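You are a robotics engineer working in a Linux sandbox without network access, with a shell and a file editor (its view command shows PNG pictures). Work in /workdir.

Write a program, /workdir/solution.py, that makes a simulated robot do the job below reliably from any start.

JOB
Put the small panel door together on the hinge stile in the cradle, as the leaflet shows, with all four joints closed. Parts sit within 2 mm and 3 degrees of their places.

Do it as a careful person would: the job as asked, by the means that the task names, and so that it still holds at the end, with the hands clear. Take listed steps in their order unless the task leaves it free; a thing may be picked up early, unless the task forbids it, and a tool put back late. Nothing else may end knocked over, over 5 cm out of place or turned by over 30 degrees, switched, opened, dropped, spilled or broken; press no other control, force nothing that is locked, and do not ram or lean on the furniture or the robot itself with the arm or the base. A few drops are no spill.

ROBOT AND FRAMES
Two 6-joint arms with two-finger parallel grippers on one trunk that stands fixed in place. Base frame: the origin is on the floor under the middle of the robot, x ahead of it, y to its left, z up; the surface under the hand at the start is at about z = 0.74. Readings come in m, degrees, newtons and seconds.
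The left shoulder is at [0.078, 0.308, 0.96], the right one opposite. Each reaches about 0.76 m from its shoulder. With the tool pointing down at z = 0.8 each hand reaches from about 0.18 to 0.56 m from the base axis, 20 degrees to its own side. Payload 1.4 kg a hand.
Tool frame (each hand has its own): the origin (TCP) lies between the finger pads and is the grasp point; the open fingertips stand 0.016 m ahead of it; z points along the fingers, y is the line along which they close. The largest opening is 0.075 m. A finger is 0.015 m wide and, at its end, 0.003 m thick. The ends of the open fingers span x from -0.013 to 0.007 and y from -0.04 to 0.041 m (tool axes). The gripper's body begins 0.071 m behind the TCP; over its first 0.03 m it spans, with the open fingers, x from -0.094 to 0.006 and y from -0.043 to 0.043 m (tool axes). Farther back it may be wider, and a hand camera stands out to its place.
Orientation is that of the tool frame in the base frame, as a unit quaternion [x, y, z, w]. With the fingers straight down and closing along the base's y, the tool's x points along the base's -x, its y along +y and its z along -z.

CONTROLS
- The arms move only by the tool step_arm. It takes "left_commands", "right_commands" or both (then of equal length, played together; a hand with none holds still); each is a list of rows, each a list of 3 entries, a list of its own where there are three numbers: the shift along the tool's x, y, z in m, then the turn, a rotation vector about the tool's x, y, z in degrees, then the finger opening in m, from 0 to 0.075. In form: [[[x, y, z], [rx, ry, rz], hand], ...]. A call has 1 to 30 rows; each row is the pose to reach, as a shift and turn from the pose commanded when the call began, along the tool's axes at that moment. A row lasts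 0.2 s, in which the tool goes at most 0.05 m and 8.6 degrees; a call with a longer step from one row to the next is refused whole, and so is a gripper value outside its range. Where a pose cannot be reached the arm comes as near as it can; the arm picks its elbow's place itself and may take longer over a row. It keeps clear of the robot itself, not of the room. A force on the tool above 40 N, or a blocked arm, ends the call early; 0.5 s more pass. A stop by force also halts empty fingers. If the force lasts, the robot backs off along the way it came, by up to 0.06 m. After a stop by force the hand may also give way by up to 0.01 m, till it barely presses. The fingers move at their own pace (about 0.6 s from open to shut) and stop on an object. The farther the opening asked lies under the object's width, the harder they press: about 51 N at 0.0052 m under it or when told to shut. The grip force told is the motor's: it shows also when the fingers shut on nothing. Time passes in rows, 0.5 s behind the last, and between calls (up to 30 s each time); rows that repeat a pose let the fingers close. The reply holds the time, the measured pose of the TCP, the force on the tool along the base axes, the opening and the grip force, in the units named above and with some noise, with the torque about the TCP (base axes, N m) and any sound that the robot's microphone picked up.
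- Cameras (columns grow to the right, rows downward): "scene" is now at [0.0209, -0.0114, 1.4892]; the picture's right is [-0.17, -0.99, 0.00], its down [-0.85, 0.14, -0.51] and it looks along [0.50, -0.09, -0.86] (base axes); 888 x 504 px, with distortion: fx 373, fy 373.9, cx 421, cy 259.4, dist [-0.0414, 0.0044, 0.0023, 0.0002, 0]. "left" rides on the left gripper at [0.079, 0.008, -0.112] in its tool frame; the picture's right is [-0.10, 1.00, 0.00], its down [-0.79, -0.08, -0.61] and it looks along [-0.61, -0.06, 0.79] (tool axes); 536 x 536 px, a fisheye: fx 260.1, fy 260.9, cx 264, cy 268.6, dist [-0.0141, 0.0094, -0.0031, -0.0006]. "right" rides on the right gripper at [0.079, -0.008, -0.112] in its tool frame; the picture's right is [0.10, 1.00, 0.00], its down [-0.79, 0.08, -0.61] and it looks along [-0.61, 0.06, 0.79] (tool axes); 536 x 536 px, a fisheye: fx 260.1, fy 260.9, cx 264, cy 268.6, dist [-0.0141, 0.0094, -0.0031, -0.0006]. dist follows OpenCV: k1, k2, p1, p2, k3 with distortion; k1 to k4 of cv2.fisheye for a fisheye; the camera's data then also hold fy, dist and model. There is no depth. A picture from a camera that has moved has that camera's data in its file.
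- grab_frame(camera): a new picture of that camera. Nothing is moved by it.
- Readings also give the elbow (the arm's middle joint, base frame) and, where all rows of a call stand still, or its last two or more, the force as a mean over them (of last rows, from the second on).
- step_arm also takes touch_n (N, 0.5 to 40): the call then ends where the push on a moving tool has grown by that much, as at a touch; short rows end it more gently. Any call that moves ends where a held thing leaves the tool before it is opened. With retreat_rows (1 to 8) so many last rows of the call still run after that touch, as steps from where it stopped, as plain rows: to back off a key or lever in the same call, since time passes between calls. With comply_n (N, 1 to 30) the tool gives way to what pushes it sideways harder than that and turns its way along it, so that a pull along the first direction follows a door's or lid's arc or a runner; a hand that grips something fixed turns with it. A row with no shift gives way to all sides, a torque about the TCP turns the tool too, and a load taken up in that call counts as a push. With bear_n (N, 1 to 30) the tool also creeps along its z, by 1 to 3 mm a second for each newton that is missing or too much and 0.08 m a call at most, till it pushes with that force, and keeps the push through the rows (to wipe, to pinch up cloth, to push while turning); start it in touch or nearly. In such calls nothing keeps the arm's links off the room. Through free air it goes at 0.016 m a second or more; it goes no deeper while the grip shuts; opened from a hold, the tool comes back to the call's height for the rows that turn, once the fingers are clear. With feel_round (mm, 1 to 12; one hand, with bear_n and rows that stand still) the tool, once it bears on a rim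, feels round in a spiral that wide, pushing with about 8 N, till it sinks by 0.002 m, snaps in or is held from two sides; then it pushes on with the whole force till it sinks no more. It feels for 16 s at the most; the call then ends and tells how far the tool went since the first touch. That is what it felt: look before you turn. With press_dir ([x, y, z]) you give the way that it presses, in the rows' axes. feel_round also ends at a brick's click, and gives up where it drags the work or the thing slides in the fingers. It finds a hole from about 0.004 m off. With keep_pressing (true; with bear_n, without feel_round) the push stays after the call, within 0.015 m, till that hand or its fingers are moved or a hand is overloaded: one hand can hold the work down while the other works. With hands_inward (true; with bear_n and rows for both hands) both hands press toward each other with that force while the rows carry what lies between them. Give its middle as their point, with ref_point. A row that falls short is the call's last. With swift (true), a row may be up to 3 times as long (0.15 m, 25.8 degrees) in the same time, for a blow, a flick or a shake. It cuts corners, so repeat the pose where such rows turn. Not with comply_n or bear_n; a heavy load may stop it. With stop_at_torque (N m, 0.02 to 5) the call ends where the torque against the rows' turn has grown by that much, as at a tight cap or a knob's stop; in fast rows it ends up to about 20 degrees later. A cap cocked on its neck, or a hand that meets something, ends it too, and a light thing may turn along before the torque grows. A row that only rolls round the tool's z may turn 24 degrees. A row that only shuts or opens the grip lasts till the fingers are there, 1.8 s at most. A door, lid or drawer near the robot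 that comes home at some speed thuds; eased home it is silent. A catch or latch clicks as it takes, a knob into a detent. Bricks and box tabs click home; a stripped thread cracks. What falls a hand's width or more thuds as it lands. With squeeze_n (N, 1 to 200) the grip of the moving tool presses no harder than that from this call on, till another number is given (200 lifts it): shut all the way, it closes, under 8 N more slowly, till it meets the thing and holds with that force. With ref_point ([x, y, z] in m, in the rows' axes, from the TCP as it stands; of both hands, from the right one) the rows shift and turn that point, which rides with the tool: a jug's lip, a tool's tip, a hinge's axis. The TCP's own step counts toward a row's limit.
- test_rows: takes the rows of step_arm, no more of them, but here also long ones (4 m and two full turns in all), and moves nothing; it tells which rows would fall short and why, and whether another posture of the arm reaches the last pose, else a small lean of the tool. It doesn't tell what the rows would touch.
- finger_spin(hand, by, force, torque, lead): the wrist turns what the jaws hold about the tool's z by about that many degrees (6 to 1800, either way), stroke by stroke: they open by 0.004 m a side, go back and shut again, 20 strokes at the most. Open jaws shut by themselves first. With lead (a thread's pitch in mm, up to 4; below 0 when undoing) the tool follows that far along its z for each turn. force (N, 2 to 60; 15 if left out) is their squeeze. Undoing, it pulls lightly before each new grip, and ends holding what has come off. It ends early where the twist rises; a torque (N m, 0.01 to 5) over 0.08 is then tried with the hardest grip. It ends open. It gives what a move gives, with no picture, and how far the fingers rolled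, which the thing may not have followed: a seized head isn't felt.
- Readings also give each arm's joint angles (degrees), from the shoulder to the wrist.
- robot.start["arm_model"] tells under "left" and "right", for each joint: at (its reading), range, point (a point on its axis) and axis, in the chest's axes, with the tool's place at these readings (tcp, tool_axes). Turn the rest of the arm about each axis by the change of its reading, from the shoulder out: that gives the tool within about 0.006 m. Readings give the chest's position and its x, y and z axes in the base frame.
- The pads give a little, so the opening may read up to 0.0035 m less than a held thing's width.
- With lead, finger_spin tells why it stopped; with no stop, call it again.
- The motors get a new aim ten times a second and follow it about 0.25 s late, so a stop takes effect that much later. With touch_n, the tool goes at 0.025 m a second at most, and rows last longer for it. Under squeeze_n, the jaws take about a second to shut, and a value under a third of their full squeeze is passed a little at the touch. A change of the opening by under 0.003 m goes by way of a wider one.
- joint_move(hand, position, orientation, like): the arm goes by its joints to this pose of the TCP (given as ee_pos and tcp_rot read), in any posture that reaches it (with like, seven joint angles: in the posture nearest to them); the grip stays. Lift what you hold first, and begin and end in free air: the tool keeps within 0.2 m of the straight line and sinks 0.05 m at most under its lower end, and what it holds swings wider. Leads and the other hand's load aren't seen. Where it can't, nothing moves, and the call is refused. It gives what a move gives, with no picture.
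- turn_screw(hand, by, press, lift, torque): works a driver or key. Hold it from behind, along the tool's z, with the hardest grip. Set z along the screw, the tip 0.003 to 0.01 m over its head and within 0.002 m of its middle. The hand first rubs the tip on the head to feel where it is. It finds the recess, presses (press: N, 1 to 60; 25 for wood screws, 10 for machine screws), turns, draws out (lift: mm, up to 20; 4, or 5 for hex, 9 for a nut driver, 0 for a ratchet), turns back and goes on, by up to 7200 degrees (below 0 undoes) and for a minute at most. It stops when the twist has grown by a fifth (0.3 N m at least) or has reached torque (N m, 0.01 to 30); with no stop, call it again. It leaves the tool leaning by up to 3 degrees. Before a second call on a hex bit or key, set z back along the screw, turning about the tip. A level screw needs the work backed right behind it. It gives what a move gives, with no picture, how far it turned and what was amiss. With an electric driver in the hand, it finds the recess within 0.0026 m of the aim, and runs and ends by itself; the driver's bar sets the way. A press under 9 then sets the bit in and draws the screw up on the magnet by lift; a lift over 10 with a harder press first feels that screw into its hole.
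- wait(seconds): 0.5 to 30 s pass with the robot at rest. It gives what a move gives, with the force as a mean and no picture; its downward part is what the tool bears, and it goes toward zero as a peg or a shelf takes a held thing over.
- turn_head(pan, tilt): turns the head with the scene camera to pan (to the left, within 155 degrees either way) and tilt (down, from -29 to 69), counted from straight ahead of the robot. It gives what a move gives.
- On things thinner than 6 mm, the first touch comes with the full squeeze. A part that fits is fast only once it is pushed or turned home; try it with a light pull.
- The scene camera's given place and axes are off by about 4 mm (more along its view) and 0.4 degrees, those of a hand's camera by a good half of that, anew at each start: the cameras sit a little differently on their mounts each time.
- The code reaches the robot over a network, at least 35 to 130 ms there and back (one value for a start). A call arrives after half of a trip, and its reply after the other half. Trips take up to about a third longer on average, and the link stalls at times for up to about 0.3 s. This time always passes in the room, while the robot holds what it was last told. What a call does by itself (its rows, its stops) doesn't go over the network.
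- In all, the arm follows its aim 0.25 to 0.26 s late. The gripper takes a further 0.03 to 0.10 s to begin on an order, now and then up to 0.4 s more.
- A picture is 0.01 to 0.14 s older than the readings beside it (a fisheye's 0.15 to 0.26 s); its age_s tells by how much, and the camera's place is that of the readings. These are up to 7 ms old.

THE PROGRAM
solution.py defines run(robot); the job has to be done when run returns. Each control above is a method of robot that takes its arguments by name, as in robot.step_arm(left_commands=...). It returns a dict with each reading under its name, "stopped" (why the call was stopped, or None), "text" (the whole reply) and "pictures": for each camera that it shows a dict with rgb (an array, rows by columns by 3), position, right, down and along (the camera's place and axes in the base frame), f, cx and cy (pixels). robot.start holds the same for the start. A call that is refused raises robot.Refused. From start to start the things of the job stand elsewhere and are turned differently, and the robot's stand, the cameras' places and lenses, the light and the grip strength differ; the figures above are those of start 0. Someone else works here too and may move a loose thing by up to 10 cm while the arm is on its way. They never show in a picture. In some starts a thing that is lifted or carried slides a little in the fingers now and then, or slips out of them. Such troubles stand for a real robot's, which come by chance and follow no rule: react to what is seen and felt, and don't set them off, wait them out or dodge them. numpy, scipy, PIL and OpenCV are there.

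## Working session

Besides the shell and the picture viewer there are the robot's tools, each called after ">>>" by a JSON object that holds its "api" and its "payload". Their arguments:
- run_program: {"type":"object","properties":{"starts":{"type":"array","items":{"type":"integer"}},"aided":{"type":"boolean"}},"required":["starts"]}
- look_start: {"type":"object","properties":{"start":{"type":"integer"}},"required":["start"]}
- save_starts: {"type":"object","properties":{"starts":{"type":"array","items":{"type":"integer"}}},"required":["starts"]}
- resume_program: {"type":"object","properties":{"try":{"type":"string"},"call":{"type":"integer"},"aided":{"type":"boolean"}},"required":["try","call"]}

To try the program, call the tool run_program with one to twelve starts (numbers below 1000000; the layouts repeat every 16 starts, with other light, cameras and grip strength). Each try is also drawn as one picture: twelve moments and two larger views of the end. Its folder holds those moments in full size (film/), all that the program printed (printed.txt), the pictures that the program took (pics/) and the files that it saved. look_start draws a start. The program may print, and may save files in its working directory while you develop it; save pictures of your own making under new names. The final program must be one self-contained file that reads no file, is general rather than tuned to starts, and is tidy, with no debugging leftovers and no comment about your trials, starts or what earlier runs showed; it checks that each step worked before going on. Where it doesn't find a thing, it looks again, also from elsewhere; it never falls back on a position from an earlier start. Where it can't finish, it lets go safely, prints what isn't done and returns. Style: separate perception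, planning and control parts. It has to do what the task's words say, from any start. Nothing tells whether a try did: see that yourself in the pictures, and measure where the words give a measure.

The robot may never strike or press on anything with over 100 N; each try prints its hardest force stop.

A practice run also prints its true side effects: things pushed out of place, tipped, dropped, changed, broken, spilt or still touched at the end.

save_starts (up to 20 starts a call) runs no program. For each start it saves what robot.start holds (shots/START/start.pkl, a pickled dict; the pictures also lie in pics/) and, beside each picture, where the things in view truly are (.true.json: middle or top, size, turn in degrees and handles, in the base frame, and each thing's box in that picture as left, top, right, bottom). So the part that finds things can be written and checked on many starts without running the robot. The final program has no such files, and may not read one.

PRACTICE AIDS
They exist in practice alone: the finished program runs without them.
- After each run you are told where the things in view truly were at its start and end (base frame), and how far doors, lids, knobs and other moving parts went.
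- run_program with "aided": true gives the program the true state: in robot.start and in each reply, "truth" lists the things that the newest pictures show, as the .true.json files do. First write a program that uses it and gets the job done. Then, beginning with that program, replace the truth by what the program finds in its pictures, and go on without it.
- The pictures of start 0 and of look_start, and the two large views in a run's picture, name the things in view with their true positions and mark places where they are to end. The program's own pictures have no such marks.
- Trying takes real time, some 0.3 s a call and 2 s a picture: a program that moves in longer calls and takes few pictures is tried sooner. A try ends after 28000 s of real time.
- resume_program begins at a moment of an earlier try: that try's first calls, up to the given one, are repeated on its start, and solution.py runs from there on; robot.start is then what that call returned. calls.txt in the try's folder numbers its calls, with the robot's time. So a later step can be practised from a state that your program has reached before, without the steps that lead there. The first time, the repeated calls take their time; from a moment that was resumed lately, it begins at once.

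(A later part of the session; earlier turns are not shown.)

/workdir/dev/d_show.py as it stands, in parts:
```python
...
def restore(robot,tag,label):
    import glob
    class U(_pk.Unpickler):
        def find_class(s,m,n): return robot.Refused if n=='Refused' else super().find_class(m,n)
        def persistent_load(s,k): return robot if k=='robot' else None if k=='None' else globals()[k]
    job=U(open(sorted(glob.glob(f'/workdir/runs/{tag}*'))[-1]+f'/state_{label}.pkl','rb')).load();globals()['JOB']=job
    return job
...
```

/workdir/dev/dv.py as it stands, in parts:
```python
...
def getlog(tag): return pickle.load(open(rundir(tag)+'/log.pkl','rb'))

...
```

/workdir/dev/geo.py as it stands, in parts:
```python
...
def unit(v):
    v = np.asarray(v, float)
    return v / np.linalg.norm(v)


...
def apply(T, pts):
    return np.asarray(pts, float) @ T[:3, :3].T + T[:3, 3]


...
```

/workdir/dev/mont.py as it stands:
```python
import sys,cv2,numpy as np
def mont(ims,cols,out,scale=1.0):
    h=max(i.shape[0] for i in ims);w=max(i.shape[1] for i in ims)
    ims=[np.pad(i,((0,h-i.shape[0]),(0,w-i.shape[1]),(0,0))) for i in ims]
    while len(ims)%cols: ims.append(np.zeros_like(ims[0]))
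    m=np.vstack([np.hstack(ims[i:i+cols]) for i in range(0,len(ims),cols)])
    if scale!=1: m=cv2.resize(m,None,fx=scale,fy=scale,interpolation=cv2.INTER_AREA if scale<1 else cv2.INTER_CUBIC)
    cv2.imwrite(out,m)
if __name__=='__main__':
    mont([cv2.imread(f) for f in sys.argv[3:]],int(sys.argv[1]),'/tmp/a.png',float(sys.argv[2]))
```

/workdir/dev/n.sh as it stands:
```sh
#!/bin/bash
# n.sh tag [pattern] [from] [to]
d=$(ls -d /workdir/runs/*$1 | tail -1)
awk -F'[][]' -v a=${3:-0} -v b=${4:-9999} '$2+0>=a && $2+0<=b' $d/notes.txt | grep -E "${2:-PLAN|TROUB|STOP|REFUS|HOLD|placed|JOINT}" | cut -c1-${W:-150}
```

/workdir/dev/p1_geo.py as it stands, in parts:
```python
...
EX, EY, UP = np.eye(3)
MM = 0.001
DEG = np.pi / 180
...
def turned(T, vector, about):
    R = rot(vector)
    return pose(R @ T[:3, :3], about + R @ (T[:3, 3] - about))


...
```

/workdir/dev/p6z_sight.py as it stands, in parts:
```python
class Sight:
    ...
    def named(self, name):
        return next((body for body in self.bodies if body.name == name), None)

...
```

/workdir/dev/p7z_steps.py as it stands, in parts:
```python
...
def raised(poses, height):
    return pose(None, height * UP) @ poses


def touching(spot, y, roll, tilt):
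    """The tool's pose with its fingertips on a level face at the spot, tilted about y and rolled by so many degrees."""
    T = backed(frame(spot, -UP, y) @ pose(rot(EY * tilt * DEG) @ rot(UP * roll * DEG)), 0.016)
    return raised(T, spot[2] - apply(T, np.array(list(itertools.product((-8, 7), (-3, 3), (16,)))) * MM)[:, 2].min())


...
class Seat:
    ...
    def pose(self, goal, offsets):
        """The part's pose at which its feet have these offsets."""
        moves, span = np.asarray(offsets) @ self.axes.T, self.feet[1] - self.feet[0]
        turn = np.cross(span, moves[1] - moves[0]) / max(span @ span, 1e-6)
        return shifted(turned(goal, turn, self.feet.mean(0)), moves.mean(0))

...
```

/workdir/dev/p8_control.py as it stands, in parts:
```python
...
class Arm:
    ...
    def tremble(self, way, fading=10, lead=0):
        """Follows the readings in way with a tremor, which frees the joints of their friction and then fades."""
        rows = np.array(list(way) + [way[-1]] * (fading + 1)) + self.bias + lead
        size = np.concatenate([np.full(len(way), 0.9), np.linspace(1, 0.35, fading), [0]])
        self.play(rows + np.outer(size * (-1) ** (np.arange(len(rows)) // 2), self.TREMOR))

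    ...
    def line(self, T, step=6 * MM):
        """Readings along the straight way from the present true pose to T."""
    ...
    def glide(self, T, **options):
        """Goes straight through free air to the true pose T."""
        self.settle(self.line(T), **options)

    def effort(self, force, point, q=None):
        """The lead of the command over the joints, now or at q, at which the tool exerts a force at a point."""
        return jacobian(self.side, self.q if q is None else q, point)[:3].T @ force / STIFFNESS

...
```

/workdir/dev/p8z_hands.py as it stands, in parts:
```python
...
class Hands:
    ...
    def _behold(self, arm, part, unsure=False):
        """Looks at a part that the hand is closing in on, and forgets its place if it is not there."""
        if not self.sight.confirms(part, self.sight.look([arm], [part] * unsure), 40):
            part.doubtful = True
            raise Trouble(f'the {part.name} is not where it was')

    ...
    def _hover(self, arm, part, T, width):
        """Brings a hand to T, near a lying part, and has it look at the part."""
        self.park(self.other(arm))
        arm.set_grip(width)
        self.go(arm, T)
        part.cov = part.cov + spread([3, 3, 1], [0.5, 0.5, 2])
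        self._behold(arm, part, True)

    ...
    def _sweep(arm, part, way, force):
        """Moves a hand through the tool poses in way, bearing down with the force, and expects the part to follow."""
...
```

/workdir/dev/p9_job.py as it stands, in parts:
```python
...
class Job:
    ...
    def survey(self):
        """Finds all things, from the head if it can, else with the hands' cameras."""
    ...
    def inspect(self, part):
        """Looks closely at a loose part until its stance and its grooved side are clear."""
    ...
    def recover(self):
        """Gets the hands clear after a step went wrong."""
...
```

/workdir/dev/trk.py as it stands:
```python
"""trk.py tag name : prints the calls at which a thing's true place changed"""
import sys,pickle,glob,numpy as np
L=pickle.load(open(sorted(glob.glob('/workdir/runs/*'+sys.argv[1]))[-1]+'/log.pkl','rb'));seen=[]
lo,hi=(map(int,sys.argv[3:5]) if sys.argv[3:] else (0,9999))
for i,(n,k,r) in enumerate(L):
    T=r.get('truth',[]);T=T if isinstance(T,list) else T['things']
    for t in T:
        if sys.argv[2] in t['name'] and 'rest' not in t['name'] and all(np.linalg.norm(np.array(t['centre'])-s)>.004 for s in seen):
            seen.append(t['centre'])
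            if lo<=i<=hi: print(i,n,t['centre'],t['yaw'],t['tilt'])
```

View /tmp/a.jpg

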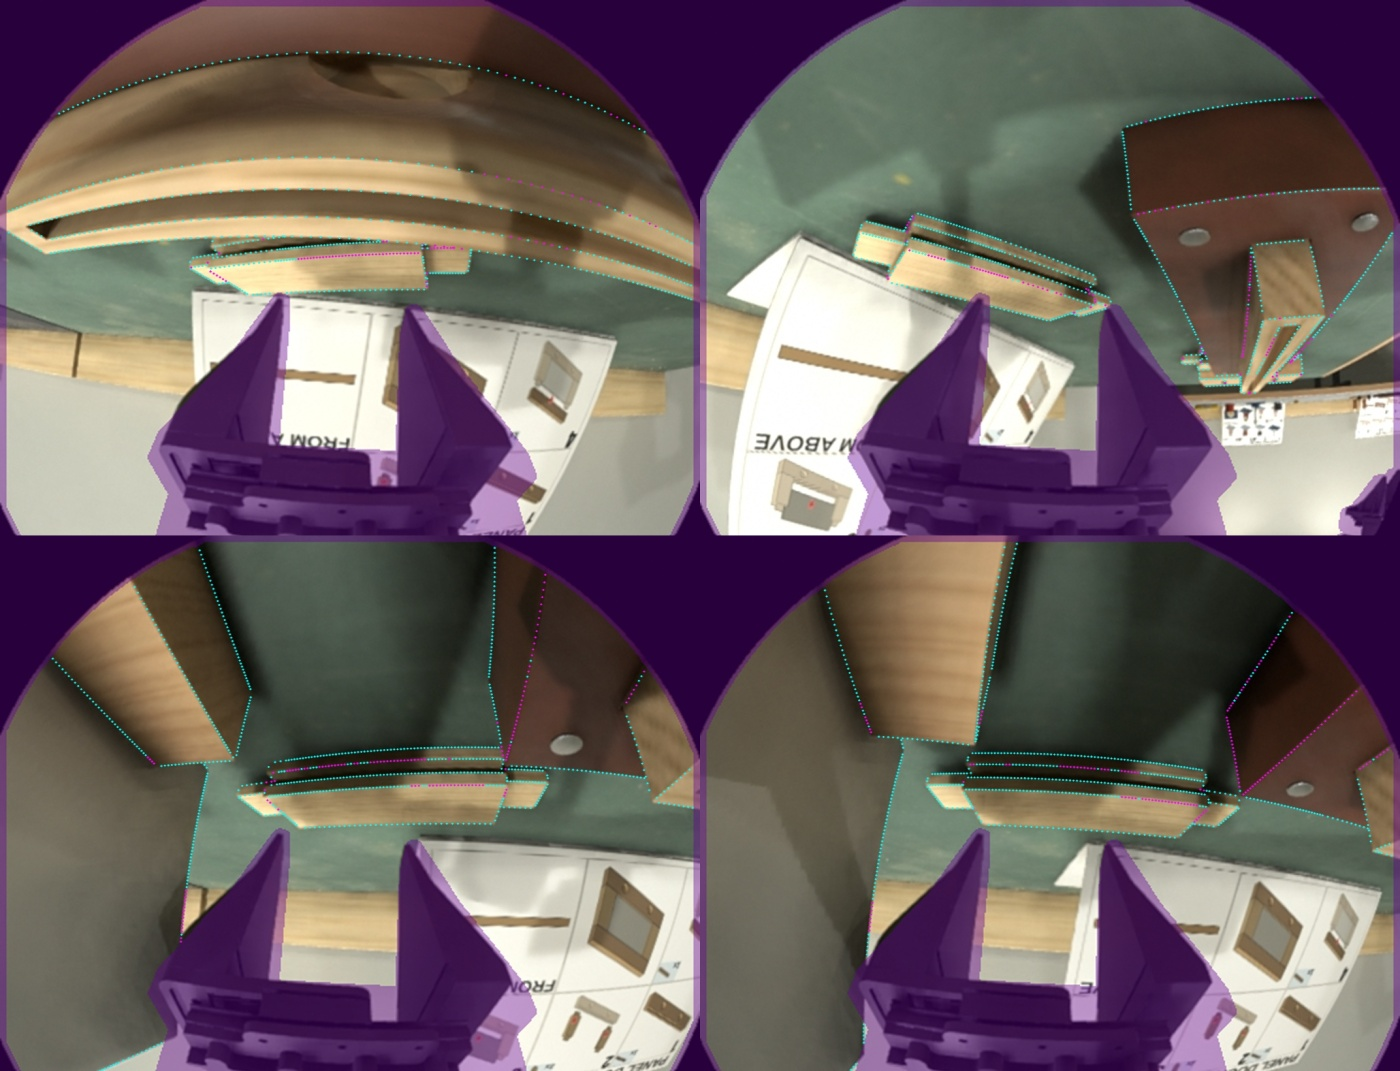

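```bash
cd /workdir/dev; grep -n "STIFFNESS" p*.py | head -3; cat x_tug.py; cat d_log.py; python - <<'E'
from dv import *
L=getlog('044_start292')
for i in list(range(228,238))+list(range(243,252))+list(range(336,343)):
    n,k,r=L[i]
    if 'right_ee_pos' not in r: continue
    R=Rotation.from_quat(r['right_tcp_rot']).as_matrix()
    T=r.get('truth',[]);T=T if isinstance(T,list) else T['things']
    t=[(t['centre'],t['yaw']) for t in T if t['name']=='door rail' and t['centre'][1]<0]
    print(i,n,len(k.get('right_commands',[])),np.array(r['right_ee_pos'])*1000,'yaw',round(np.arctan2(R[1,1],R[0,1])/DEG,1),'roll',round(np.arcsin(R[2,1])/DEG,1),r['right_ft_force'],t)
E
```

```text
p3_robot.py:8:STIFFNESS = np.array([80, 80, 80, 10, 10, 10.0])
p8_control.py:115:        return jacobian(self.side, self.q if q is None else q, point)[:3].T @ force / STIFFNESS

_adv=Job.advance
def _a(self):
    if getattr(self,'_n',0)>=1: raise SystemError('test stub: stopped after one step')
    self._n=1
    self.survey()
    self.calibrate(self.arms['left'])
    part=max((b for b in self.sight.bodies if b.shape is RAIL),key=lambda b:b.T[0,3])
    self.inspect(part);part=self.sight.named(part.name)
    parts,seats,_=self.next_task()
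    plan=Tugger(self.planner(part,seats),0).improve(NO_PLAN)
    note('PLAN',say(plan,part,self.sight.named('cradle').T), plan.steps and np.degrees(np.arcsin(abs((inv(part.T)@plan.steps[0][2][0])[2,2])/np.cos(27*DEG)-1e-6)))
    self.hands.follow(part,plan.steps)
Job.advance=_a

import pickle as _pickle, traceback as _tb, time as _time
np.set_printoptions(precision=1,suppress=True,linewidth=170)
class _Logged:
    def __init__(s,r):
        s._r=r;s.start=r.start;s.Refused=r.Refused;s.log=[('start',{},r.start)]
    def __getattr__(s,n):
        f=getattr(s._r,n)
        def g(**k):
            try: r=f(**k)
            except s.Refused as e:
                s.log.append((n,k,{'refused':str(e)}));note('REFUSED',n,str(e)[:200]);raise
            s.log.append((n,k,r))
            if r.get('stopped'): note('STOP',str(r['stopped'])[:150])
            return r
        return g
_run=run
def run(robot):
    global _calls,_OUT
    r=_Logged(robot);t=_time.process_time();_OUT=getattr(robot,'out','.') if type(robot).__name__=='Replay' else '.';_calls=lambda:len(r.log)-1
    try: _run(r)
    except Exception as e: print('CRASH',repr(e)[:200],[(f.name,f.lineno) for f in _tb.extract_tb(e.__traceback__)][-5:])
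    finally:
        if _OUT=='.': _pickle.dump(r.log,open('log.pkl','wb'))
        print('calls',len(r.log)-1,'cpu',round(_time.process_time()-t))
228 step_arm 12 [ 656.4 -137.1  792.7] yaw 85.3 roll 2.6 [1.7, -0.2, -0.8] [([0.673, -0.15, 0.749], -165.0)]
229 step_arm 12 [ 655.5 -140.3  788. ] yaw 85.1 roll 2.3 [0.5, -0.3, 0.3] [([0.673, -0.15, 0.749], -165.0)]
231 step_arm 14 [ 655.5 -140.8  771.2] yaw 84.9 roll 2.4 [1.4, 0.5, -0.4] [([0.673, -0.15, 0.749], -165.0)]
232 step_arm 12 [ 655.3 -139.9  774. ] yaw 84.8 roll 2.1 [-2.2, -1.8, 0.3] [([0.673, -0.15, 0.749], -165.0)]
233 step_arm 7 [ 654.  -140.8  769.3] yaw 84.7 roll 2.2 [-0.2, -0.7, 6.9] [([0.675, -0.15, 0.749], -166.0)]
234 step_arm 30 [ 647.6 -179.   774.2] yaw 139.8 roll 4.5 [-3.5, 0.3, 4.9] [([0.683, -0.166, 0.749], -158.0)]
235 step_arm 6 [ 647.5 -182.8  775.1] yaw 144.5 roll 4.4 [-3.2, -0.3, 4.2] [([0.684, -0.166, 0.749], -158.0)]
236 step_arm 11 [ 645.6 -182.6  790.1] yaw 144.5 roll 5.0 [1.0, -0.9, -0.8] [([0.684, -0.166, 0.749], -158.0)]
243 step_arm 12 [ 672.9 -180.1  796.1] yaw 132.6 roll 4.0 [-0.5, -0.3, 0.0] [([0.684, -0.166, 0.749], -158.0)]
244 step_arm 12 [ 671.8 -179.9  797.4] yaw 132.8 roll 3.8 [0.4, 0.1, 1.0] [([0.684, -0.166, 0.749], -158.0)]
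246 step_arm 15 [ 671.3 -182.2  776.5] yaw 132.6 roll 3.9 [-1.7, -0.4, 0.2] [([0.684, -0.165, 0.749], -158.0)]
247 step_arm 12 [ 668.6 -182.1  775.8] yaw 132.6 roll 4.1 [0.6, -0.8, 0.1] [([0.684, -0.165, 0.749], -158.0)]
248 step_arm 7 [ 669.6 -182.8  773.1] yaw 132.3 roll 3.4 [1.1, 0.1, 5.0] [([0.686, -0.165, 0.749], -158.0)]
249 step_arm 30 [ 640.7 -213.3  768.3] yaw 77.0 roll 2.4 [-1.0, 0.1, 4.8] [([0.658, -0.203, 0.749], 174.0)]
250 step_arm 14 [ 631.9 -228.6  768.1] yaw 57.7 roll 1.8 [0.2, 0.9, 6.7] [([0.643, -0.216, 0.749], 170.0)]
251 step_arm 11 [ 629.3 -227.4  779.6] yaw 57.7 roll 1.3 [2.5, 0.2, -0.7] [([0.643, -0.216, 0.749], 170.0)]
336 step_arm 12 [ 645.2 -288.2  789.4] yaw 72.0 roll 2.4 [1.3, 0.4, 0.4] [([0.655, -0.27, 0.749], -178.0)]
338 step_arm 14 [ 647.5 -289.3  775.4] yaw 72.2 roll 3.1 [0.1, 0.0, 0.0] [([0.655, -0.27, 0.749], -178.0)]
339 step_arm 12 [ 646.6 -289.1  772.9] yaw 72.1 roll 2.6 [0.2, 0.0, 0.1] [([0.655, -0.27, 0.749], -178.0)]
340 step_arm 7 [ 643.8 -288.9  770.2] yaw 71.9 roll 2.3 [-0.4, -0.3, 5.8] [([0.655, -0.27, 0.749], -178.0)]
341 step_arm 20 [ 665.9 -270.1  772.4] yaw 100.9 roll 3.4 [0.7, 0.1, 6.5] [([0.665, -0.253, 0.749], -176.0)]
342 step_arm 11 [ 666.1 -270.5  794.9] yaw 100.7 roll 3.4 [1.0, 0.3, 1.1] [([0.665, -0.253, 0.749], -177.0)]
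```

```bash
cd /workdir/dev; cat p2_parts.py | sed -n 1,140p; grep -n "def spun" -A12 p*.py; grep -n "def say" -A22 d_show.py
```

```text
# ======================================================================================================
# The parts and their shapes
# ======================================================================================================

TABLE_Z = 0.74
WOOD, RED, WHITE = range(3)


def box(x, y, z):
    """Two corners from three ranges in mm; a single number stands for a range symmetric about zero."""
    return np.array([(-r, r) if np.isscalar(r) else r for r in (x, y, z)], float).T * MM


class Shape:
    """Blocks with slots cut out of them, kept as solid boxes and as sample points on edges and faces."""

    def __init__(self, blocks, slots=(), materials=None):
        self.blocks = np.array(blocks)
        self.slots = np.array(slots).reshape(-1, 2, 3)
        self.materials = np.array(materials or [WOOD] * len(blocks))
        self.bounds = np.array([self.blocks[:, 0].min(0), self.blocks[:, 1].max(0)])
        self.corners = np.array([list(itertools.product(*block.T)) for block in self.blocks])
        grid = [np.unique(np.concatenate([self.blocks, self.slots])[:, :, k].round(7)) for k in range(3)]
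        middles = np.stack(np.meshgrid(*[(g[1:] + g[:-1]) / 2 for g in grid], indexing='ij'), -1)
        solid = self._within(self.blocks, middles).any(-1) & ~self._within(self.slots, middles).any(-1)
        self.boxes = self._merge(grid, solid.copy())
        self.lines = list(self._lines(grid, np.pad(solid, 1)))
        self._sample_edges()
        self._sample_faces()

    @staticmethod
    def _within(boxes, points):
        return ((points[..., None, :] > boxes[:, 0]) & (points[..., None, :] < boxes[:, 1])).all(-1)

    @staticmethod
    def _merge(grid, solid):
        boxes = []
        while solid.any():
            lo = np.argwhere(solid)[0]
            hi = lo + 1
            for k in range(3):
                while hi[k] < solid.shape[k]:
                    more = hi + np.eye(3, dtype=int)[k]
                    if not solid[tuple(map(slice, lo, more))].all():
                        break
                    hi = more
            solid[tuple(map(slice, lo, hi))] = False
            boxes.append([[grid[k][c[k]] for k in range(3)] for c in (lo, hi)])
        return np.array(boxes)

    @staticmethod
    def _lines(grid, solid):
        """Yields each edge as its two ends, the normals of its two faces and whether it is convex."""
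        axis = np.eye(3)
        for k in range(3):
            a, b = (k + 1) % 3, (k + 2) % 3
            cells = np.transpose(solid, (a, b, k))
            for i, j in itertools.product(range(len(grid[a])), range(len(grid[b]))):
                base, start = axis[a] * grid[a][i] + axis[b] * grid[b][j], 0
                for around, run in itertools.groupby(map(tuple, cells[i:i + 2, j:j + 2, 1:-1].reshape(4, -1).T)):
                    end = start + len(list(run))
                    if sum(around) in (1, 3):
                        convex = sum(around) == 1
                        odd, s = around.index(convex), 1 if convex else -1
                        yield (base + axis[k] * grid[k][start], base + axis[k] * grid[k][end],
                               s * axis[a] * (1 - 2 * (odd // 2)), s * axis[b] * (1 - 2 * (odd % 2)), convex)
                    start = end

    def _material_at(self, point):
        return self.materials[self._within(self.blocks, point).argmax()]

    def _sample_edges(self):
        rows, e = [], 0.2 * MM
        for number, (p, q, n1, n2, convex) in enumerate(self.lines):
            middle, length = (p + q) / 2, np.linalg.norm(q - p)
            if convex:
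                slotted = [self._within(self.slots, middle + e * (a - b)).any()
                           and self._within(self.blocks, middle + e * (a - b)).any() for a, b in ((n1, n2), (n2, n1))]
                if all(slotted):
                    continue
                dark = n1 * slotted[0] + n2 * slotted[1]
                material = self._material_at(middle - e * (n1 + n2))
            else:
                first, second = self._material_at(middle + e * (n1 - n2)), self._material_at(middle + e * (n2 - n1))
                if first == second:
                    continue
                dark, material = np.zeros(3), min(first, second)
                if first != material:
                    n1, n2 = n2, n1
            count = max(1, int((length - 2 * MM) / (1.5 * MM)))
            for i in range(count):
                s = 0.5 + (i - (count - 1) / 2) * 1.5 * MM / length
                rows.append([*(p + s * (q - p)), *unit(q - p), *n1, *n2, *dark, convex, material, number, i - count // 2])
        rows = np.array(rows)
        self.points, self.along, self.n1, self.n2, self.dark = (rows[:, 3 * i:3 * i + 3] for i in range(5))
        self.convex = rows[:, 15] > 0
        self.material, self.line, self.order = rows[:, 16:].astype(int).T

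    def _sample_faces(self):
        rows = []
        for (lo, hi), material in zip(self.blocks, self.materials):
            ticks = [np.linspace(a, b, 2 * max(1, round((b - a) / (9 * MM))) + 1)[1::2] for a, b in zip(lo, hi)]
            for k, side in itertools.product(range(3), (0, 1)):
                normal = np.eye(3)[k] * (2 * side - 1)
                face = ticks[:k] + [[(lo, hi)[side][k]]] + ticks[k + 1:]
                rows += [[*p, *normal, material] for p in itertools.product(*face)]
        rows = np.array(rows)
        outside = ~self._within(self.blocks, rows[:, :3] + 0.1 * MM * rows[:, 3:6]).any(-1)
        rows = rows[outside & ~self._within(self.slots, rows[:, :3] - 0.1 * MM * rows[:, 3:6]).any(-1)]
        rows = np.random.default_rng(0).permutation(rows)[:300]
        self.skin, self.skin_normal, self.skin_material = rows[:, :3], rows[:, 3:6], rows[:, 6].astype(int)


CRADLE = Shape([box(165, 40, (-57, -23)), box(140, 9.5, (-23, 0))], [box(132.3, 3.4, (-8, 1))], [RED, WOOD])
RAIL = Shape([box(22.5, 9.5, 55), box(14.5, 3.1, 76.8)], [box((14.5, 23), 3.4, 56)])
PANEL = Shape([box(102, 3, 62)], materials=[WHITE])
STILE = Shape([box(140, 9.5, 22.5)], [box(132.3, 3.4, (-23, -14.5))])
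RAIL_REST = Shape([box(45, 75, 15)], [box(16.5, (36, 44), (-8, 16)), box(16.5, (-44, -36), (-8, 16))])
PANEL_REST = Shape([box(60, 75, 15)], [box(61, (36, 44), (-7, 16)), box(61, (-50.5, -29.5), (3, 16))])
FULL_REST = Shape([box(60, 75, 15), box(102, (37, 43), (-7, 117)), box(140, (-49.5, -30.5), (3, 48))], materials=[WOOD, WHITE, WOOD])
SLOTS = {PANEL: np.array([0, 40, 55]) * MM, STILE: np.array([0, -40, 25.5]) * MM}
HOMES = {RAIL: [pose(None, [-0.1175, 0, 0.055]), pose(rot(UP * np.pi), [0.1175, 0, 0.055])],
         PANEL: [pose(None, 0.055 * UP)], STILE: [pose(None, 0.1325 * UP)]}  # Places in the door, in the cradle's frame.
GROOVE_AXES = {RAIL: np.eye(3), STILE: rot(EY * np.pi / 2)}  # x points out of the grooved face, z runs along the groove.
LEAFLET = Shape([box(213, 1, (-50, 255))], materials=[WHITE])
LEAFLET_STAND = Shape([box(213, (-1, 70), (-50, 255))], materials=[WHITE])
THINGS = {'cradle': CRADLE, 'leaflet': LEAFLET, 'panel rest': PANEL_REST, 'rail rest': RAIL_REST,
          'panel': PANEL, 'stile': STILE, 'rail 1': RAIL, 'rail 2': RAIL}


def stance(shape, roll=0, pitch=0, lift=0, spin=0):
    """The pose of a shape on the bench, turned about its own y by spin, about z by roll and then about the base's x by pitch."""
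    R = rot(EX * pitch * DEG) @ rot(UP * roll * DEG) @ rot(EY * spin * DEG)
    return pose(R, UP * (TABLE_Z + lift * MM - (shape.corners @ R[2]).min()))


STANCES = {CRADLE: [stance(CRADLE)], RAIL_REST: [stance(RAIL_REST)], PANEL_REST: [stance(PANEL_REST)],
           FULL_REST: [stance(FULL_REST)], LEAFLET: [stance(LEAFLET, pitch=-31)],
           RAIL: [stance(RAIL, 0, 90), stance(RAIL, 90, 90), stance(RAIL), stance(RAIL, 0, 90, 19), stance(RAIL, 0, 90, 32),
                  stance(RAIL, 90, 72)] + [stance(RAIL, 0, pitch) for pitch in (58, 68, 78)],
p6_survey.py:77:def spun(poses, yaw, shift):
p6_survey.py-78-    """Each of a stack of poses turned about the vertical through its origin, and shifted."""
p6_survey.py-79-    moved = poses.copy()
p6_survey.py-80-    moved[:, :3, :3] = Rotation.from_rotvec(np.outer(yaw, UP)).as_matrix() @ poses[:, :3, :3]
p6_survey.py-81-    moved[:, :3, 3] += shift
p6_survey.py-82-    return moved
p6_survey.py-83-
p6_survey.py-84-
p6_survey.py-85-def tipped(shape, poses, turns):
p6_survey.py-86-    """Each of a stack of poses turned by a rotation vector, with the shape's lowest corner kept at its height."""
p6_survey.py-87-    moved, corners = poses.copy(), shape.corners.reshape(-1, 3)
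p6_survey.py-88-    moved[:, :3, :3] = Rotation.from_rotvec(turns).as_matrix() @ poses[:, :3, :3]
p6_survey.py-89-    moved[:, 2, 3] += place(poses, corners)[..., 2].min(1) - place(moved, corners)[..., 2].min(1)
69:def say(p,part,C):
70-    o=f'{p.merit:.1f} '
71-    for s in p.steps:
72-        if s[0]=='take': g=s[2];o+=f"take {s[1][0]} w{g.width*1e3:.0f}/{g.opening*1e3:.0f} at{(g.T[:3,3]*1e3).round().astype(int)} tilt{np.degrees(np.arccos(-(part.T@g.T)[2,2])):.0f}; "
73-        elif s[0]=='fit' and len(s[2].goals)==1: o+=f'lay {s[3][:2,3]}'
74-        elif s[0]=='fit': o+=f"fit {s[1][0]} x{apply(inv(C),s[3][:3,3])[0]:.1f} z{(10*(inv(C)@s[3]@g.T)[:3,2]).round().astype(int)} short {s[4]*1e3:.0f}"
75-        
76-        elif s[0]=='hand_over': g=s[3];o+=f"HAND {s[2][:3,3]} to w{g.width*1e3:.0f} at{(g.T[:3,3]*1e3).round().astype(int)}; "
77-        else: o+=s[0]+' '+s[1][0]+f' by {difference(s[2][-1]@inv(s[2][0])@part.T,part.T)[[0,1,5]]/[MM,MM,DEG]} tilt {np.degrees(np.arccos(-s[2][0][2,2])):.0f} w{s[3]}'
78-    return o
79-
80-def dump_faces(sight,fit):
81-    if not _OUT: return
82-    for b in fit.bodies:
83-        if b.shape is not RAIL or fit.support(b)[0]<.4: continue
84-        g=(b.groove>3 or b not in sight.bodies) or true_groove(JOB,b)
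85-        for v in fit.views:
86-            for s in (1,-1):
87-                P=apply(b.T,[[(s*22.6*MM,y,z) for y in np.linspace(-12,12,49)*MM] for z in np.linspace(-52,52,36)*MM]);px=v.project(P)
88-                seen=(v.unhidden(P.reshape(-1,3),fit.all).reshape(P.shape[:2])&(sample(v.free,px)>.99))[:,8:-8].all(1)
89-                if seen.sum()>5:
90-                    with open(_OUT+'/faces.pkl','ab') as f: _pk.dump(dict(call=_calls(),label=int(g)*s,held=b not in sight.bodies,rgb=sample(v.lens['rgb'].astype(np.float32),px),seen=seen,px=px,eye=apply(inv(b.T),v.T[:3,3]),up=b.T[2,:3],s=s),f)
```

```bash
cd /workdir/dev; cat p7_plan.py; sed -n 1,200p p3_robot.py | grep -n "def hand_balls" -B22 -A16
```

```text
# ======================================================================================================
# Planning: clearance and paths
# ======================================================================================================

def part_balls(shape):
    """Balls along the rim of each of a part's flat blocks."""
    centres, radii = [], []
    for lo, hi in shape.blocks:
        r = (hi[1] - lo[1]) / 2
        xs, zs = (np.linspace(lo[k] + r, hi[k] - r, 2 + int((hi[k] - lo[k] - 2 * r) / (18 * MM))) for k in (0, 2))
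        rim = [(x, 0, z) for x, z in itertools.product(xs, zs) if x in xs[[0, -1]] or z in zs[[0, -1]]]
        centres += rim
        radii += [r] * len(rim)
    return np.array(centres), np.array(radii)


def gaps(centres, radii, other_centres, other_radii):
    """Least gap between each of a stack of ball sets and one other set."""
    squared = (centres ** 2).sum(-1)[..., None] + (other_centres ** 2).sum(-1) - 2 * centres @ other_centres.T
    return (np.sqrt(np.maximum(squared, 0)) - radii[:, None] - other_radii).min((-1, -2))


class Space:
    """The room that one arm has, with a given finger opening and load, among bodies and the other arm."""

    TIP_LEEWAY = 6 * MM
    TRUNK = Body('trunk', Shape([box(70, 70, (850, 1600)), box((-200, 165), 458, (785, 868)),
                                 box((0, 130), (235, 365), (850, 960)), box((0, 130), (-365, -235), (850, 960))]), np.eye(4))

    def __init__(self, calibration, bench, bodies, width, load=None, other=None):
        self.calibration, self.bench, self.bodies = calibration, bench, list(bodies)
        self.other, self.load = other, load
        self.centres, self.radii = hand_balls(width)
        self.tips = np.flatnonzero((self.centres[:, 2] > 0))
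        if load is not None:
            centres, radii = part_balls(load.shape)
            self.centres, self.radii = np.vstack([self.centres, apply(load.T, centres)]), np.concatenate([self.radii, radii])

    def balls(self, q):
        calibration = self.calibration
        links, radii = arm_balls(calibration.side, q + calibration.bend(q))
        centres = np.concatenate([place(calibration.tool(q), self.centres), apply(calibration.base, links)], 1)
        return centres.astype(np.float32), np.concatenate([self.radii, radii]).astype(np.float32)

    def clearance(self, q):
        """Least gap to anything for each of a stack of postures."""
        return np.concatenate([np.zeros(0)] + [self._clearance(q[i:i + 300]) for i in range(0, len(q), 300)])

    def _clearance(self, q):
        centres, radii = self.balls(q)
        height = self.bench.distance(centres) - radii
        height[:, self.tips] += self.TIP_LEEWAY
        gap = height.min(1)
        own = len(self.radii)
        gap = np.minimum(gap, (np.linalg.norm(centres[:, :own] - centres[:, own, None], axis=-1) - radii[:own] - radii[own]).min(1))
        for body in self.bodies + [self.TRUNK]:
            balls = np.r_[:own, own + 4:len(radii)] if body is self.TRUNK else slice(None)
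            gap = np.minimum(gap, (body.distance(centres[:, balls]) - radii[balls]).min(1))
        return gap if self.other is None else np.minimum(gap, gaps(centres, radii, *self.other) - 14 * MM)

    def rate(self, poses):
        """Joint angles, joint slack in degrees and clearance for each of a stack of tool poses."""
        q = self.calibration.joints(poses)
        room, gap = self.calibration.slack(q), np.full(len(q), -1.0)
        gap[room > 0] = self.clearance(q[room > 0])
        return q, room, gap

    def way_out(self, q, margin):
        """Postures, from q on, along the straight line that best leads into the open; a part in a seat goes up."""
        tool, first = self.calibration.tool(q), self.clearance(q[None])[0]
        back, reaches = -tool[:3, 2], np.arange(0, 0.17 if self.load else 0.11, 0.005)
        ways = [UP] if self.load and first < 0 else [back, unit(UP + back + 1e-3 * EX), UP, unit(UP - EX)]
        best = -np.inf, q[None]
        for direction in ways if first < margin else []:
            way, room, gap = self.rate(np.array([shifted(tool, reach * direction) for reach in reaches]))
            way[0], gap[0], room[0] = q, first, 1
            count = np.cumprod((room > 0) & ((gap > first - 2 * MM) | (len(ways) == 1))).sum()
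            gap = np.minimum(gap[:count], margin)
            best = max(best, (gap.sum() + gap.max() * (len(reaches) - count), way[:gap.argmax() + 1]), key=lambda option: option[0])
        return best[1]

    def path(self, start, goal, margin):
        """Postures to pass on a clear way: straight out of a tight start, through the open, and straight into a tight goal."""
        out, back = self.way_out(start, margin), self.way_out(goal, margin)[::-1]
        crossing = (self._crossing(out[-1], back[0], margin, self._safety)
                    or self._crossing(out[-1], back[0], margin - 0.01, self.clearance))
        if not crossing:
            raise Trouble(f'there is no clear way for the {self.calibration.side} arm')
        return [*out[1::2], out[-1], *crossing, *back[1:-1:2], goal]

    def _safety(self, q):
        """The clearance, which for a loaded hand also counts how far the load is from leaving the bench."""
        if not self.load:
            return self.clearance(q)
        return np.minimum(self.clearance(q), self.bench.inside((self.calibration.tool(q) @ self.load.T)[:, :3, 3]) - 0.03)

    def _crossing(self, start, goal, margin, clearance):
        """Postures to pass on a clear way, if one is found; close to its ends the way may be as tight as they are."""
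        ends = np.array([start, goal])
        tight, spots = clearance(ends) - 2 * MM, self.calibration.tool(ends)
        weights = np.array([1, 1, 0.7, 0.5, 0.4, 0.25])

        def clear(a, b):
            q = np.linspace(a, b, 2 + int(np.abs((b - a) * weights).sum() / (2.5 * DEG)))
            tools = self.calibration.tool(q)
            away = np.linalg.norm(tools[:, None, :3] - spots[:, :3], axis=-2) @ [0.05, 0.05, 0.05, 1]
            return (clearance(q) >= np.minimum(margin, (tight + 0.25 * away).min(1))).all()

        if clear(start, goal):
            return [goal]
        trees = [[(start, None)], [(goal, None)]]
        for attempt in range(1000):
            grown, met = trees[attempt % 2], trees[1 - attempt % 2]
            if attempt % 6 < 4:
                T = self.calibration.tool(grown[RANDOM.integers(len(grown))][0])
                aim = self.calibration.joints(nudged(T, RANDOM.normal([-.04, 0, .07, 0, 0, 0], [.06, .06, .06, .25, .25, .25])))
            else:
                aim = RANDOM.uniform(np.array([-60, -30, 50, -70, 20, -110]) * DEG, np.array([70, 50, 160, 80, 160, 110]) * DEG)
            if self.calibration.slack(aim) < 2:
                continue
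            near = min(grown, key=lambda node: np.linalg.norm((node[0] - aim) * weights))
            aim = near[0] + (aim - near[0]) * min(1, 30 * DEG / np.linalg.norm((aim - near[0]) * weights))
            if not clear(near[0], aim):
                continue
            grown.append((aim, near))
            far = min(met, key=lambda node: np.linalg.norm((node[0] - aim) * weights))
            if clear(aim, far[0]):
                way = self._trace(grown[-1])[::-1] + self._trace(far)
                return self._shorten(way[::-1] if attempt % 2 else way, clear)
        return []

    @staticmethod
    def _trace(node):
        way = []
        while node is not None:
            way.append(node[0])
            node = node[1]
        return way

    @staticmethod
    def _shorten(way, clear):
        kept, i = [], 0
        while i < len(way) - 1:
            i = next(j for j in range(len(way) - 1, i, -1) if j == i + 1 or clear(way[i], way[j]))
            kept.append(way[i])
        return kept


def viewpoint(space, current, targets, hiders, merit, margin, distance=(0.13, 0.3)):
    """The merit and the posture for the best look at the target points; merit rates a stack of camera positions."""
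    calibration, count, middle = space.calibration, 6000, targets.mean(0)
    sight = RANDOM.normal(size=(count, 3))
    sight[:, 2] = -np.abs(sight[:, 2]) + 0.1
    sight /= np.linalg.norm(sight, axis=1, keepdims=True)
    eyes = middle - sight * RANDOM.uniform(distance[0], distance[1] + 0.15, (count, 1))
    down = np.cross(sight, np.cross(UP + 0.8 * EX + 0.7 * RANDOM.normal(size=(count, 3)), sight))
    down /= np.linalg.norm(down, axis=1, keepdims=True)
    askew = Rotation.from_rotvec(RANDOM.uniform([-0.65, -0.35, 0], [-0.25, 0.35, 0], (count, 3))).as_matrix()
    cameras = np.tile(np.eye(4), (count, 1, 1))
    cameras[:, :3, :3], cameras[:, :3, 3] = np.stack([np.cross(down, sight), down, sight], -1) @ askew, eyes
    q, room, gap = space.rate(cameras @ inv(calibration.mount))
    local = (targets - eyes[:, None]) @ cameras[:, :3, :3]
    local /= np.linalg.norm(local, axis=-1, keepdims=True)
    framed = (local[..., 2] > np.cos(53 * DEG)) & (local[..., 1] < -0.14 + 0.35 * np.maximum(np.abs(local[..., 0]) - 0.35, 0))
    score = (merit(eyes) + 4 * framed.mean(1) + 0.03 * np.minimum(room, 15) - 0.25 * np.abs(q - current).sum(1) / np.pi
             - 8 * np.maximum(np.linalg.norm(eyes - middle, axis=1) - distance[1], 0))
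    order = [i for i in np.argsort(-np.nan_to_num(score, nan=-99)) if room[i] > 5 and gap[i] > margin][:250]
    hidden = [np.any([body.hides(eyes[i], targets) for body in hiders], 0).mean() for i in order]
    return max(((score[i] - 6 * share, q[i]) for i, share in zip(order, hidden)), key=lambda found: found[0], default=(-np.inf, None))


73-    s = SIDES[side]
74-    return frame([0.079, 0.0083 * s, -0.1125], [-0.6077, -0.0588 * s, 0.792], [-0.7884, -0.0749 * s, -0.6105])
75-
76-
77-def hand_outline(width):
78-    """Convex pieces of the fingers and the gripper's body, as corner points in the tool frame."""
79-    def section(s, z, back, thick):
80-        return [(x, s * (width / 2 / MM + y), z) for x in (-back, 7) for y in (0, thick)]
81-
82-    pieces = []
83-    for s in (1, -1):
84-        pieces += [section(s, 16, 8, 3) + section(s, -25, 42, 11), section(s, -25, 42, 11) + section(s, -62, 70, 24) + section(s, -70, 75, 24)]
85-    pieces.append(list(itertools.product((-94, 6), (-43, 43), (-63, -95))))
86-    pieces.append(list(itertools.product((-74, -14), (-30, 30), (-95, -170))))
87-    return [np.array(piece) * MM for piece in pieces]
88-
89-
90-def wire(corners, count=5):
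91-    """Points along all chords of a convex piece, so that its outline stays right in a fisheye."""
92-    return np.vstack([np.linspace(a, b, count) for a, b in itertools.combinations(corners, 2)])
93-
94-
95:def hand_balls(width):
96-    """Centres and radii of balls that fill out a hand, in the tool frame; the camera's are for either side."""
97-    balls = []
98-    for s in (1, -1):
99-        for z, back, thick in ((14.5, 8, 3), (4, 17, 5), (-8, 28, 7), (-25, 42, 11), (-42, 55, 16), (-60, 70, 24)):
100-            r = thick / 2
101-            balls += [(x, s * (width / 2 / MM + r), z, r) for x in np.linspace(r - back, 7 - r, 2 if z > 0 else 3)]
102-    balls += [(x, y, -77, 15) for x in (-80, -56, -32, -8) for y in (-31, 0, 31)]
103-    balls += [(-44, 0, z, 33) for z in (-112, -140, -166)]
104-    balls = np.vstack([np.array(balls) * MM, CAMERA_BALLS])
105-    return balls[:, :3], balls[:, 3]
106-
107-
108-def arm_balls(side, q):
109-    """Centres and radii of balls along the links, for a stack of joint angles."""
110-    s = SIDES[side]
111-    out = np.stack([np.cos(q[:, 0]), -s * np.sin(q[:, 0]), 0 * q[:, 0]], -1)
```

```bash
cd /workdir/dev; W=170 ./n.sh 044_start298 'PLAN|TROUBLE'; python trk.py 044_start298 'door rail' 0 330 | head -30; W=170 ./n.sh 044_start296 'PLAN|TROUBLE'; grep -h "PLAN.*drag" /workdir/runs/0[3-4]*/notes.txt | grep -v "0\.\] tilt" | wc -l;  grep -c "PLAN.*drag" /workdir/runs/04[14]*/notes.txt | grep -v ":0" | sed 's/.*runs.//'
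```

```text
[42] PLAN rail 1 -0.5 take r w45/73 at[  0 -11  16] tilt0; fit r x-0.1 z[ 0 10  0] short 0
[112] PLAN rail 2 -2.6 drag l by [  0.  75. -45.] tilt 43 w0.055
[129] PLAN rail 2 -2.5 drag l by [-15.  15. -45.] tilt 39 w0.055
[140] TROUBLE the rail 2 is not where it was
[155] PLAN rail 2 -2.8 drag l by [-30.  30. -45.] tilt 39 w0.055
[166] TROUBLE the rail 2 is not where it was
[181] PLAN rail 2 -3.3 drag l by [   0. -105.   -0.] tilt 20 w0
[197] PLAN rail 2 -2.5 drag l by [-45.  75.  45.] tilt 39 w0.055
[209] TROUBLE the rail 2 is not where it was
[230] PLAN rail 2 -2.2 drag l by [  0. 120. -15.] tilt 32 w0.055
[248] PLAN rail 2 -2.1 drag l by [ -0.  15. -15.] tilt 43 w0.055
[263] PLAN rail 2 -1.9 drag l by [ 15.  45. -15.] tilt 43 w0.055
[276] PLAN rail 2 -1.9 drag l by [ -0. -15. -15.] tilt 43 w0.055
[289] PLAN rail 2 -2.0 drag l by [-30. -30. -15.] tilt 43 w0.055
[302] PLAN rail 2 -1.0 take l w45/73 at[ 0 13  3] tilt23; fit l x0.1 z[ 0  9 -4] short 0
[378] PLAN panel -0.7 take r w6/34 at[-38   0  58] tilt60; fit r x0.0 z[-9  0 -5] short 0
[474] PLAN stile -0.3 take r w19/47 at[-73   0  11] tilt60; fit r x0.0 z[-9  0 -5] short 0
0 start [0.604, 0.14, 0.762] 67.0 90
0 start [0.373, -0.05, 0.749] -128.0 90
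55 step_arm [0.372, -0.049, 0.778] -128.0 90
57 step_arm [0.504, 0.105, 0.92] -90.0 179
58 step_arm [0.503, 0.106, 0.912] -90.0 179
64 step_arm [0.501, 0.107, 0.88] -91.0 180
76 step_arm [0.504, 0.107, 0.883] -91.0 179
77 step_arm [0.502, 0.107, 0.875] -91.0 180
83 step_arm [0.5, 0.105, 0.866] -91.0 178
87 step_arm [0.499, 0.109, 0.867] -91.0 179
90 step_arm [0.5, 0.107, 0.86] -90.0 179
97 step_arm [0.5, 0.108, 0.852] -91.0 179
121 step_arm [0.613, 0.192, 0.762] -176.0 90
122 step_arm [0.614, 0.2, 0.763] 168.0 90
138 step_arm [0.619, 0.198, 0.762] 164.0 90
190 step_arm [0.623, 0.102, 0.762] -14.0 90
206 step_arm [0.628, 0.105, 0.749] -16.0 90
239 step_arm [0.637, 0.195, 0.749] -19.0 90
240 step_arm [0.637, 0.207, 0.749] -19.0 90
259 step_arm [0.64, 0.211, 0.749] -20.0 90
272 step_arm [0.656, 0.242, 0.749] -22.0 90
285 step_arm [0.655, 0.238, 0.749] -25.0 90
298 step_arm [0.63, 0.218, 0.749] -33.0 90
320 step_arm [0.623, 0.22, 0.766] -33.0 89
322 step_arm [0.498, -0.124, 0.911] 90.0 1
323 step_arm [0.499, -0.126, 0.906] 91.0 1
329 step_arm [0.499, -0.129, 0.879] 90.0 1
[64] PLAN rail 1 -0.7 take l w45/73 at[ 0 13 50] tilt23; fit l x0.1 z[ 0  9 -4] short 0
[162] PLAN rail 2 -2.3 take l w45/73 at[ 0 11 48] tilt7; lay [0.5 0. ]
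[191] PLAN rail 2 -0.5 take l w45/73 at[  0  11 -16] tilt0; fit l x-0.1 z[ 0 10  0] short 0
[196] TROUBLE the rail 2 is not where it was
[211] PLAN rail 2 -0.5 take l w45/73 at[  0 -13   3] tilt23; fit l x-0.1 z[ 0  9 -4] short 0
[265] PLAN panel -3.0 take r w6/34 at[ 4  0 16] tilt30; lay [ 0.5 -0.2]
[332] PLAN panel -1.9 take r w6/34 at[38  0 41] tilt53; fit r x0.0 z[-8  0 -6] short 12
[389] TROUBLE the right arm cannot reach
[431] PLAN panel -2.2 take l w6/34 at[ 6  0 41] tilt53; HAND [0.4 0.1 1.1] to w6 at[ 38   0 -58]; fit r x0.0 z[-9  0 -5] short 0
[469] TROUBLE the panel is not where it was
[551] PLAN stile -1.3 take r w19/47 at[ 0  0 15] tilt1; lay [ 0.4 -0. ]
[578] PLAN stile -0.4 take r w19/47 at[-28   0  12] tilt52; fit r x0.0 z[-8  0 -6] short 0
72
041_start272/notes.txt:2
041_start273/notes.txt:1
041_start276/notes.txt:4
041_start279/notes.txt:1
041_start281/notes.txt:2
041_start282/notes.txt:3
041_start287/notes.txt:2
044_start288/notes.txt:3
044_start289/notes.txt:1
044_start292/notes.txt:60
044_start295/notes.txt:1
044_start297/notes.txt:1
044_start298/notes.txt:10
```

```bash
cd /workdir/dev; cat > x_turn.py <<'E'

def _yaw(robot):
    T=robot.log[-1][2].get('truth',[]);T=T if isinstance(T,list) else T['things']
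    return [(t['centre'],t['yaw']) for t in T if t['name']=='door rail' and t['centre'][1]<0]
def run(robot):
    J=restore(robot,'044_start292','done276');H=J.hands;arm=J.arms['right']
    part=J.sight.named('rail 1')
    for width,force,turn,tilt,roll in ((.055,5,25,-35,0),(.075,5,-25,-35,0),(.075,5,25,-35,0),(.075,10,-25,-35,0),(.075,5,25,-35,1),(.075,5,-25,-35,-1),(.075,2.5,25,-35,0)):
        axis=unit(part.T[:3,2]*[1,1,0]);axis*=np.sign(axis[1])
        T=touching(part.T[:3,3]+9.5*MM*UP,axis,0,tilt)
        way=np.array([turned(turned(T,np.cross(axis,UP)*roll*DEG,part.T[:3,3]),UP*s*turn*DEG,part.T[:3,3]) for s in np.linspace(0,1,9)])
        try:
            planned=part.T
            H._hover(arm, part, raised(way[0], 0.02), width);a=_yaw(robot)
            way = pose(None, (part.T - planned)[:3, 3] * [1, 1, 0]) @ way
            arm.glide(raised(way[0], 3 * MM))
            arm.tremble(arm.line(way[0]), 4, arm.effort(-force * UP, apply(way[0], 0.016 * UP)))
            H._sweep(arm, part, way, force)
            arm.tremble(arm.line(raised(arm.tool, 0.02)), 6)
            print(width,force,turn,roll,a,_yaw(robot))
            H._behold(arm, part, True)
        except Trouble as e:
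            print('trouble',e);J.recover();J.survey();J.inspect(J.sight.named('rail 1'));part=J.sight.named('rail 1')
    raise SystemError('test stub')
E
cat build.sh; ./build.sh dev x_turn.py
```

```text
#!/bin/bash
# build.sh            -> final solution
# build.sh dev [x.py] -> dev solution: parts + extra files + logging wrapper
cd /workdir/dev
if [ $# -eq 0 ]; then cat $(LC_ALL=C ls p[0-9]*_*.py) | grep -v '#D$' | python -c "import sys;print(sys.stdin.read().rstrip())" > ../solution.py
else shift; cat $(LC_ALL=C ls p[0-9]*_*.py) d_show.py "$@" d_log.py > ../solution.py; fi
python -m py_compile ../solution.py && wc -l ../solution.py; rm -rf ../__pycache__
2811 ../solution.py
```

>>> {"api": "resume_program", "payload": {"try": "044_start292", "call": 276, "aided": true}}

```text
start 292: the program ran to its end; ended at 986 s after 73 calls; force stops 0; side effects: none; picture: runs/045_start292/film.png
truly, at the start (base frame, m): door rail middle [0.68, -0.057, 0.749], turned -164.0 degrees; door rail middle [0.556, 0.144, 0.749], turned -101.0 degrees; plywood panel middle [0.516, -0.326, 0.81], turned -14.0 degrees; plain stile middle [0.496, -0.403, 0.78], turned -14.0 degrees; rail rest middle [0.54, 0.23, 0.755], turned -90.0 degrees; panel rest middle [0.506, -0.364, 0.755], turned -14.0 degrees
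truly, at the end (base frame, m): door rail middle [0.657, -0.271, 0.749], turned -179.0 degrees; door rail middle [0.556, 0.144, 0.749], turned -101.0 degrees; plywood panel middle [0.516, -0.354, 0.81], turned -17.0 degrees; plain stile middle [0.494, -0.427, 0.78], turned -17.0 degrees; panel rest middle [0.505, -0.389, 0.755], turned -17.0 degrees; hinge stile middle [0.55, -0.06, 0.774], turned -90.0 degrees; leaflet middle [0.865, -0.062, 0.873], turned -97.0 degrees
0.055 5 25 0 [([0.652, -0.269, 0.749], 179.0)] [([0.652, -0.269, 0.749], 180.0)]
0.075 5 -25 0 [] []
0.075 5 25 0 [] []
0.075 10 -25 0 [] []
0.075 5 25 1 [] [([0.656, -0.272, 0.749], -179.0)]
0.075 5 -25 -1 [([0.656, -0.272, 0.749], -179.0)] [([0.656, -0.271, 0.749], 179.0)]
0.075 2.5 25 0 [([0.656, -0.271, 0.749], 179.0)] [([0.657, -0.271, 0.749], -179.0)]
CRASH SystemError('test stub') [('run', 2807), ('run', 2786)]
calls 73 cpu 7
```

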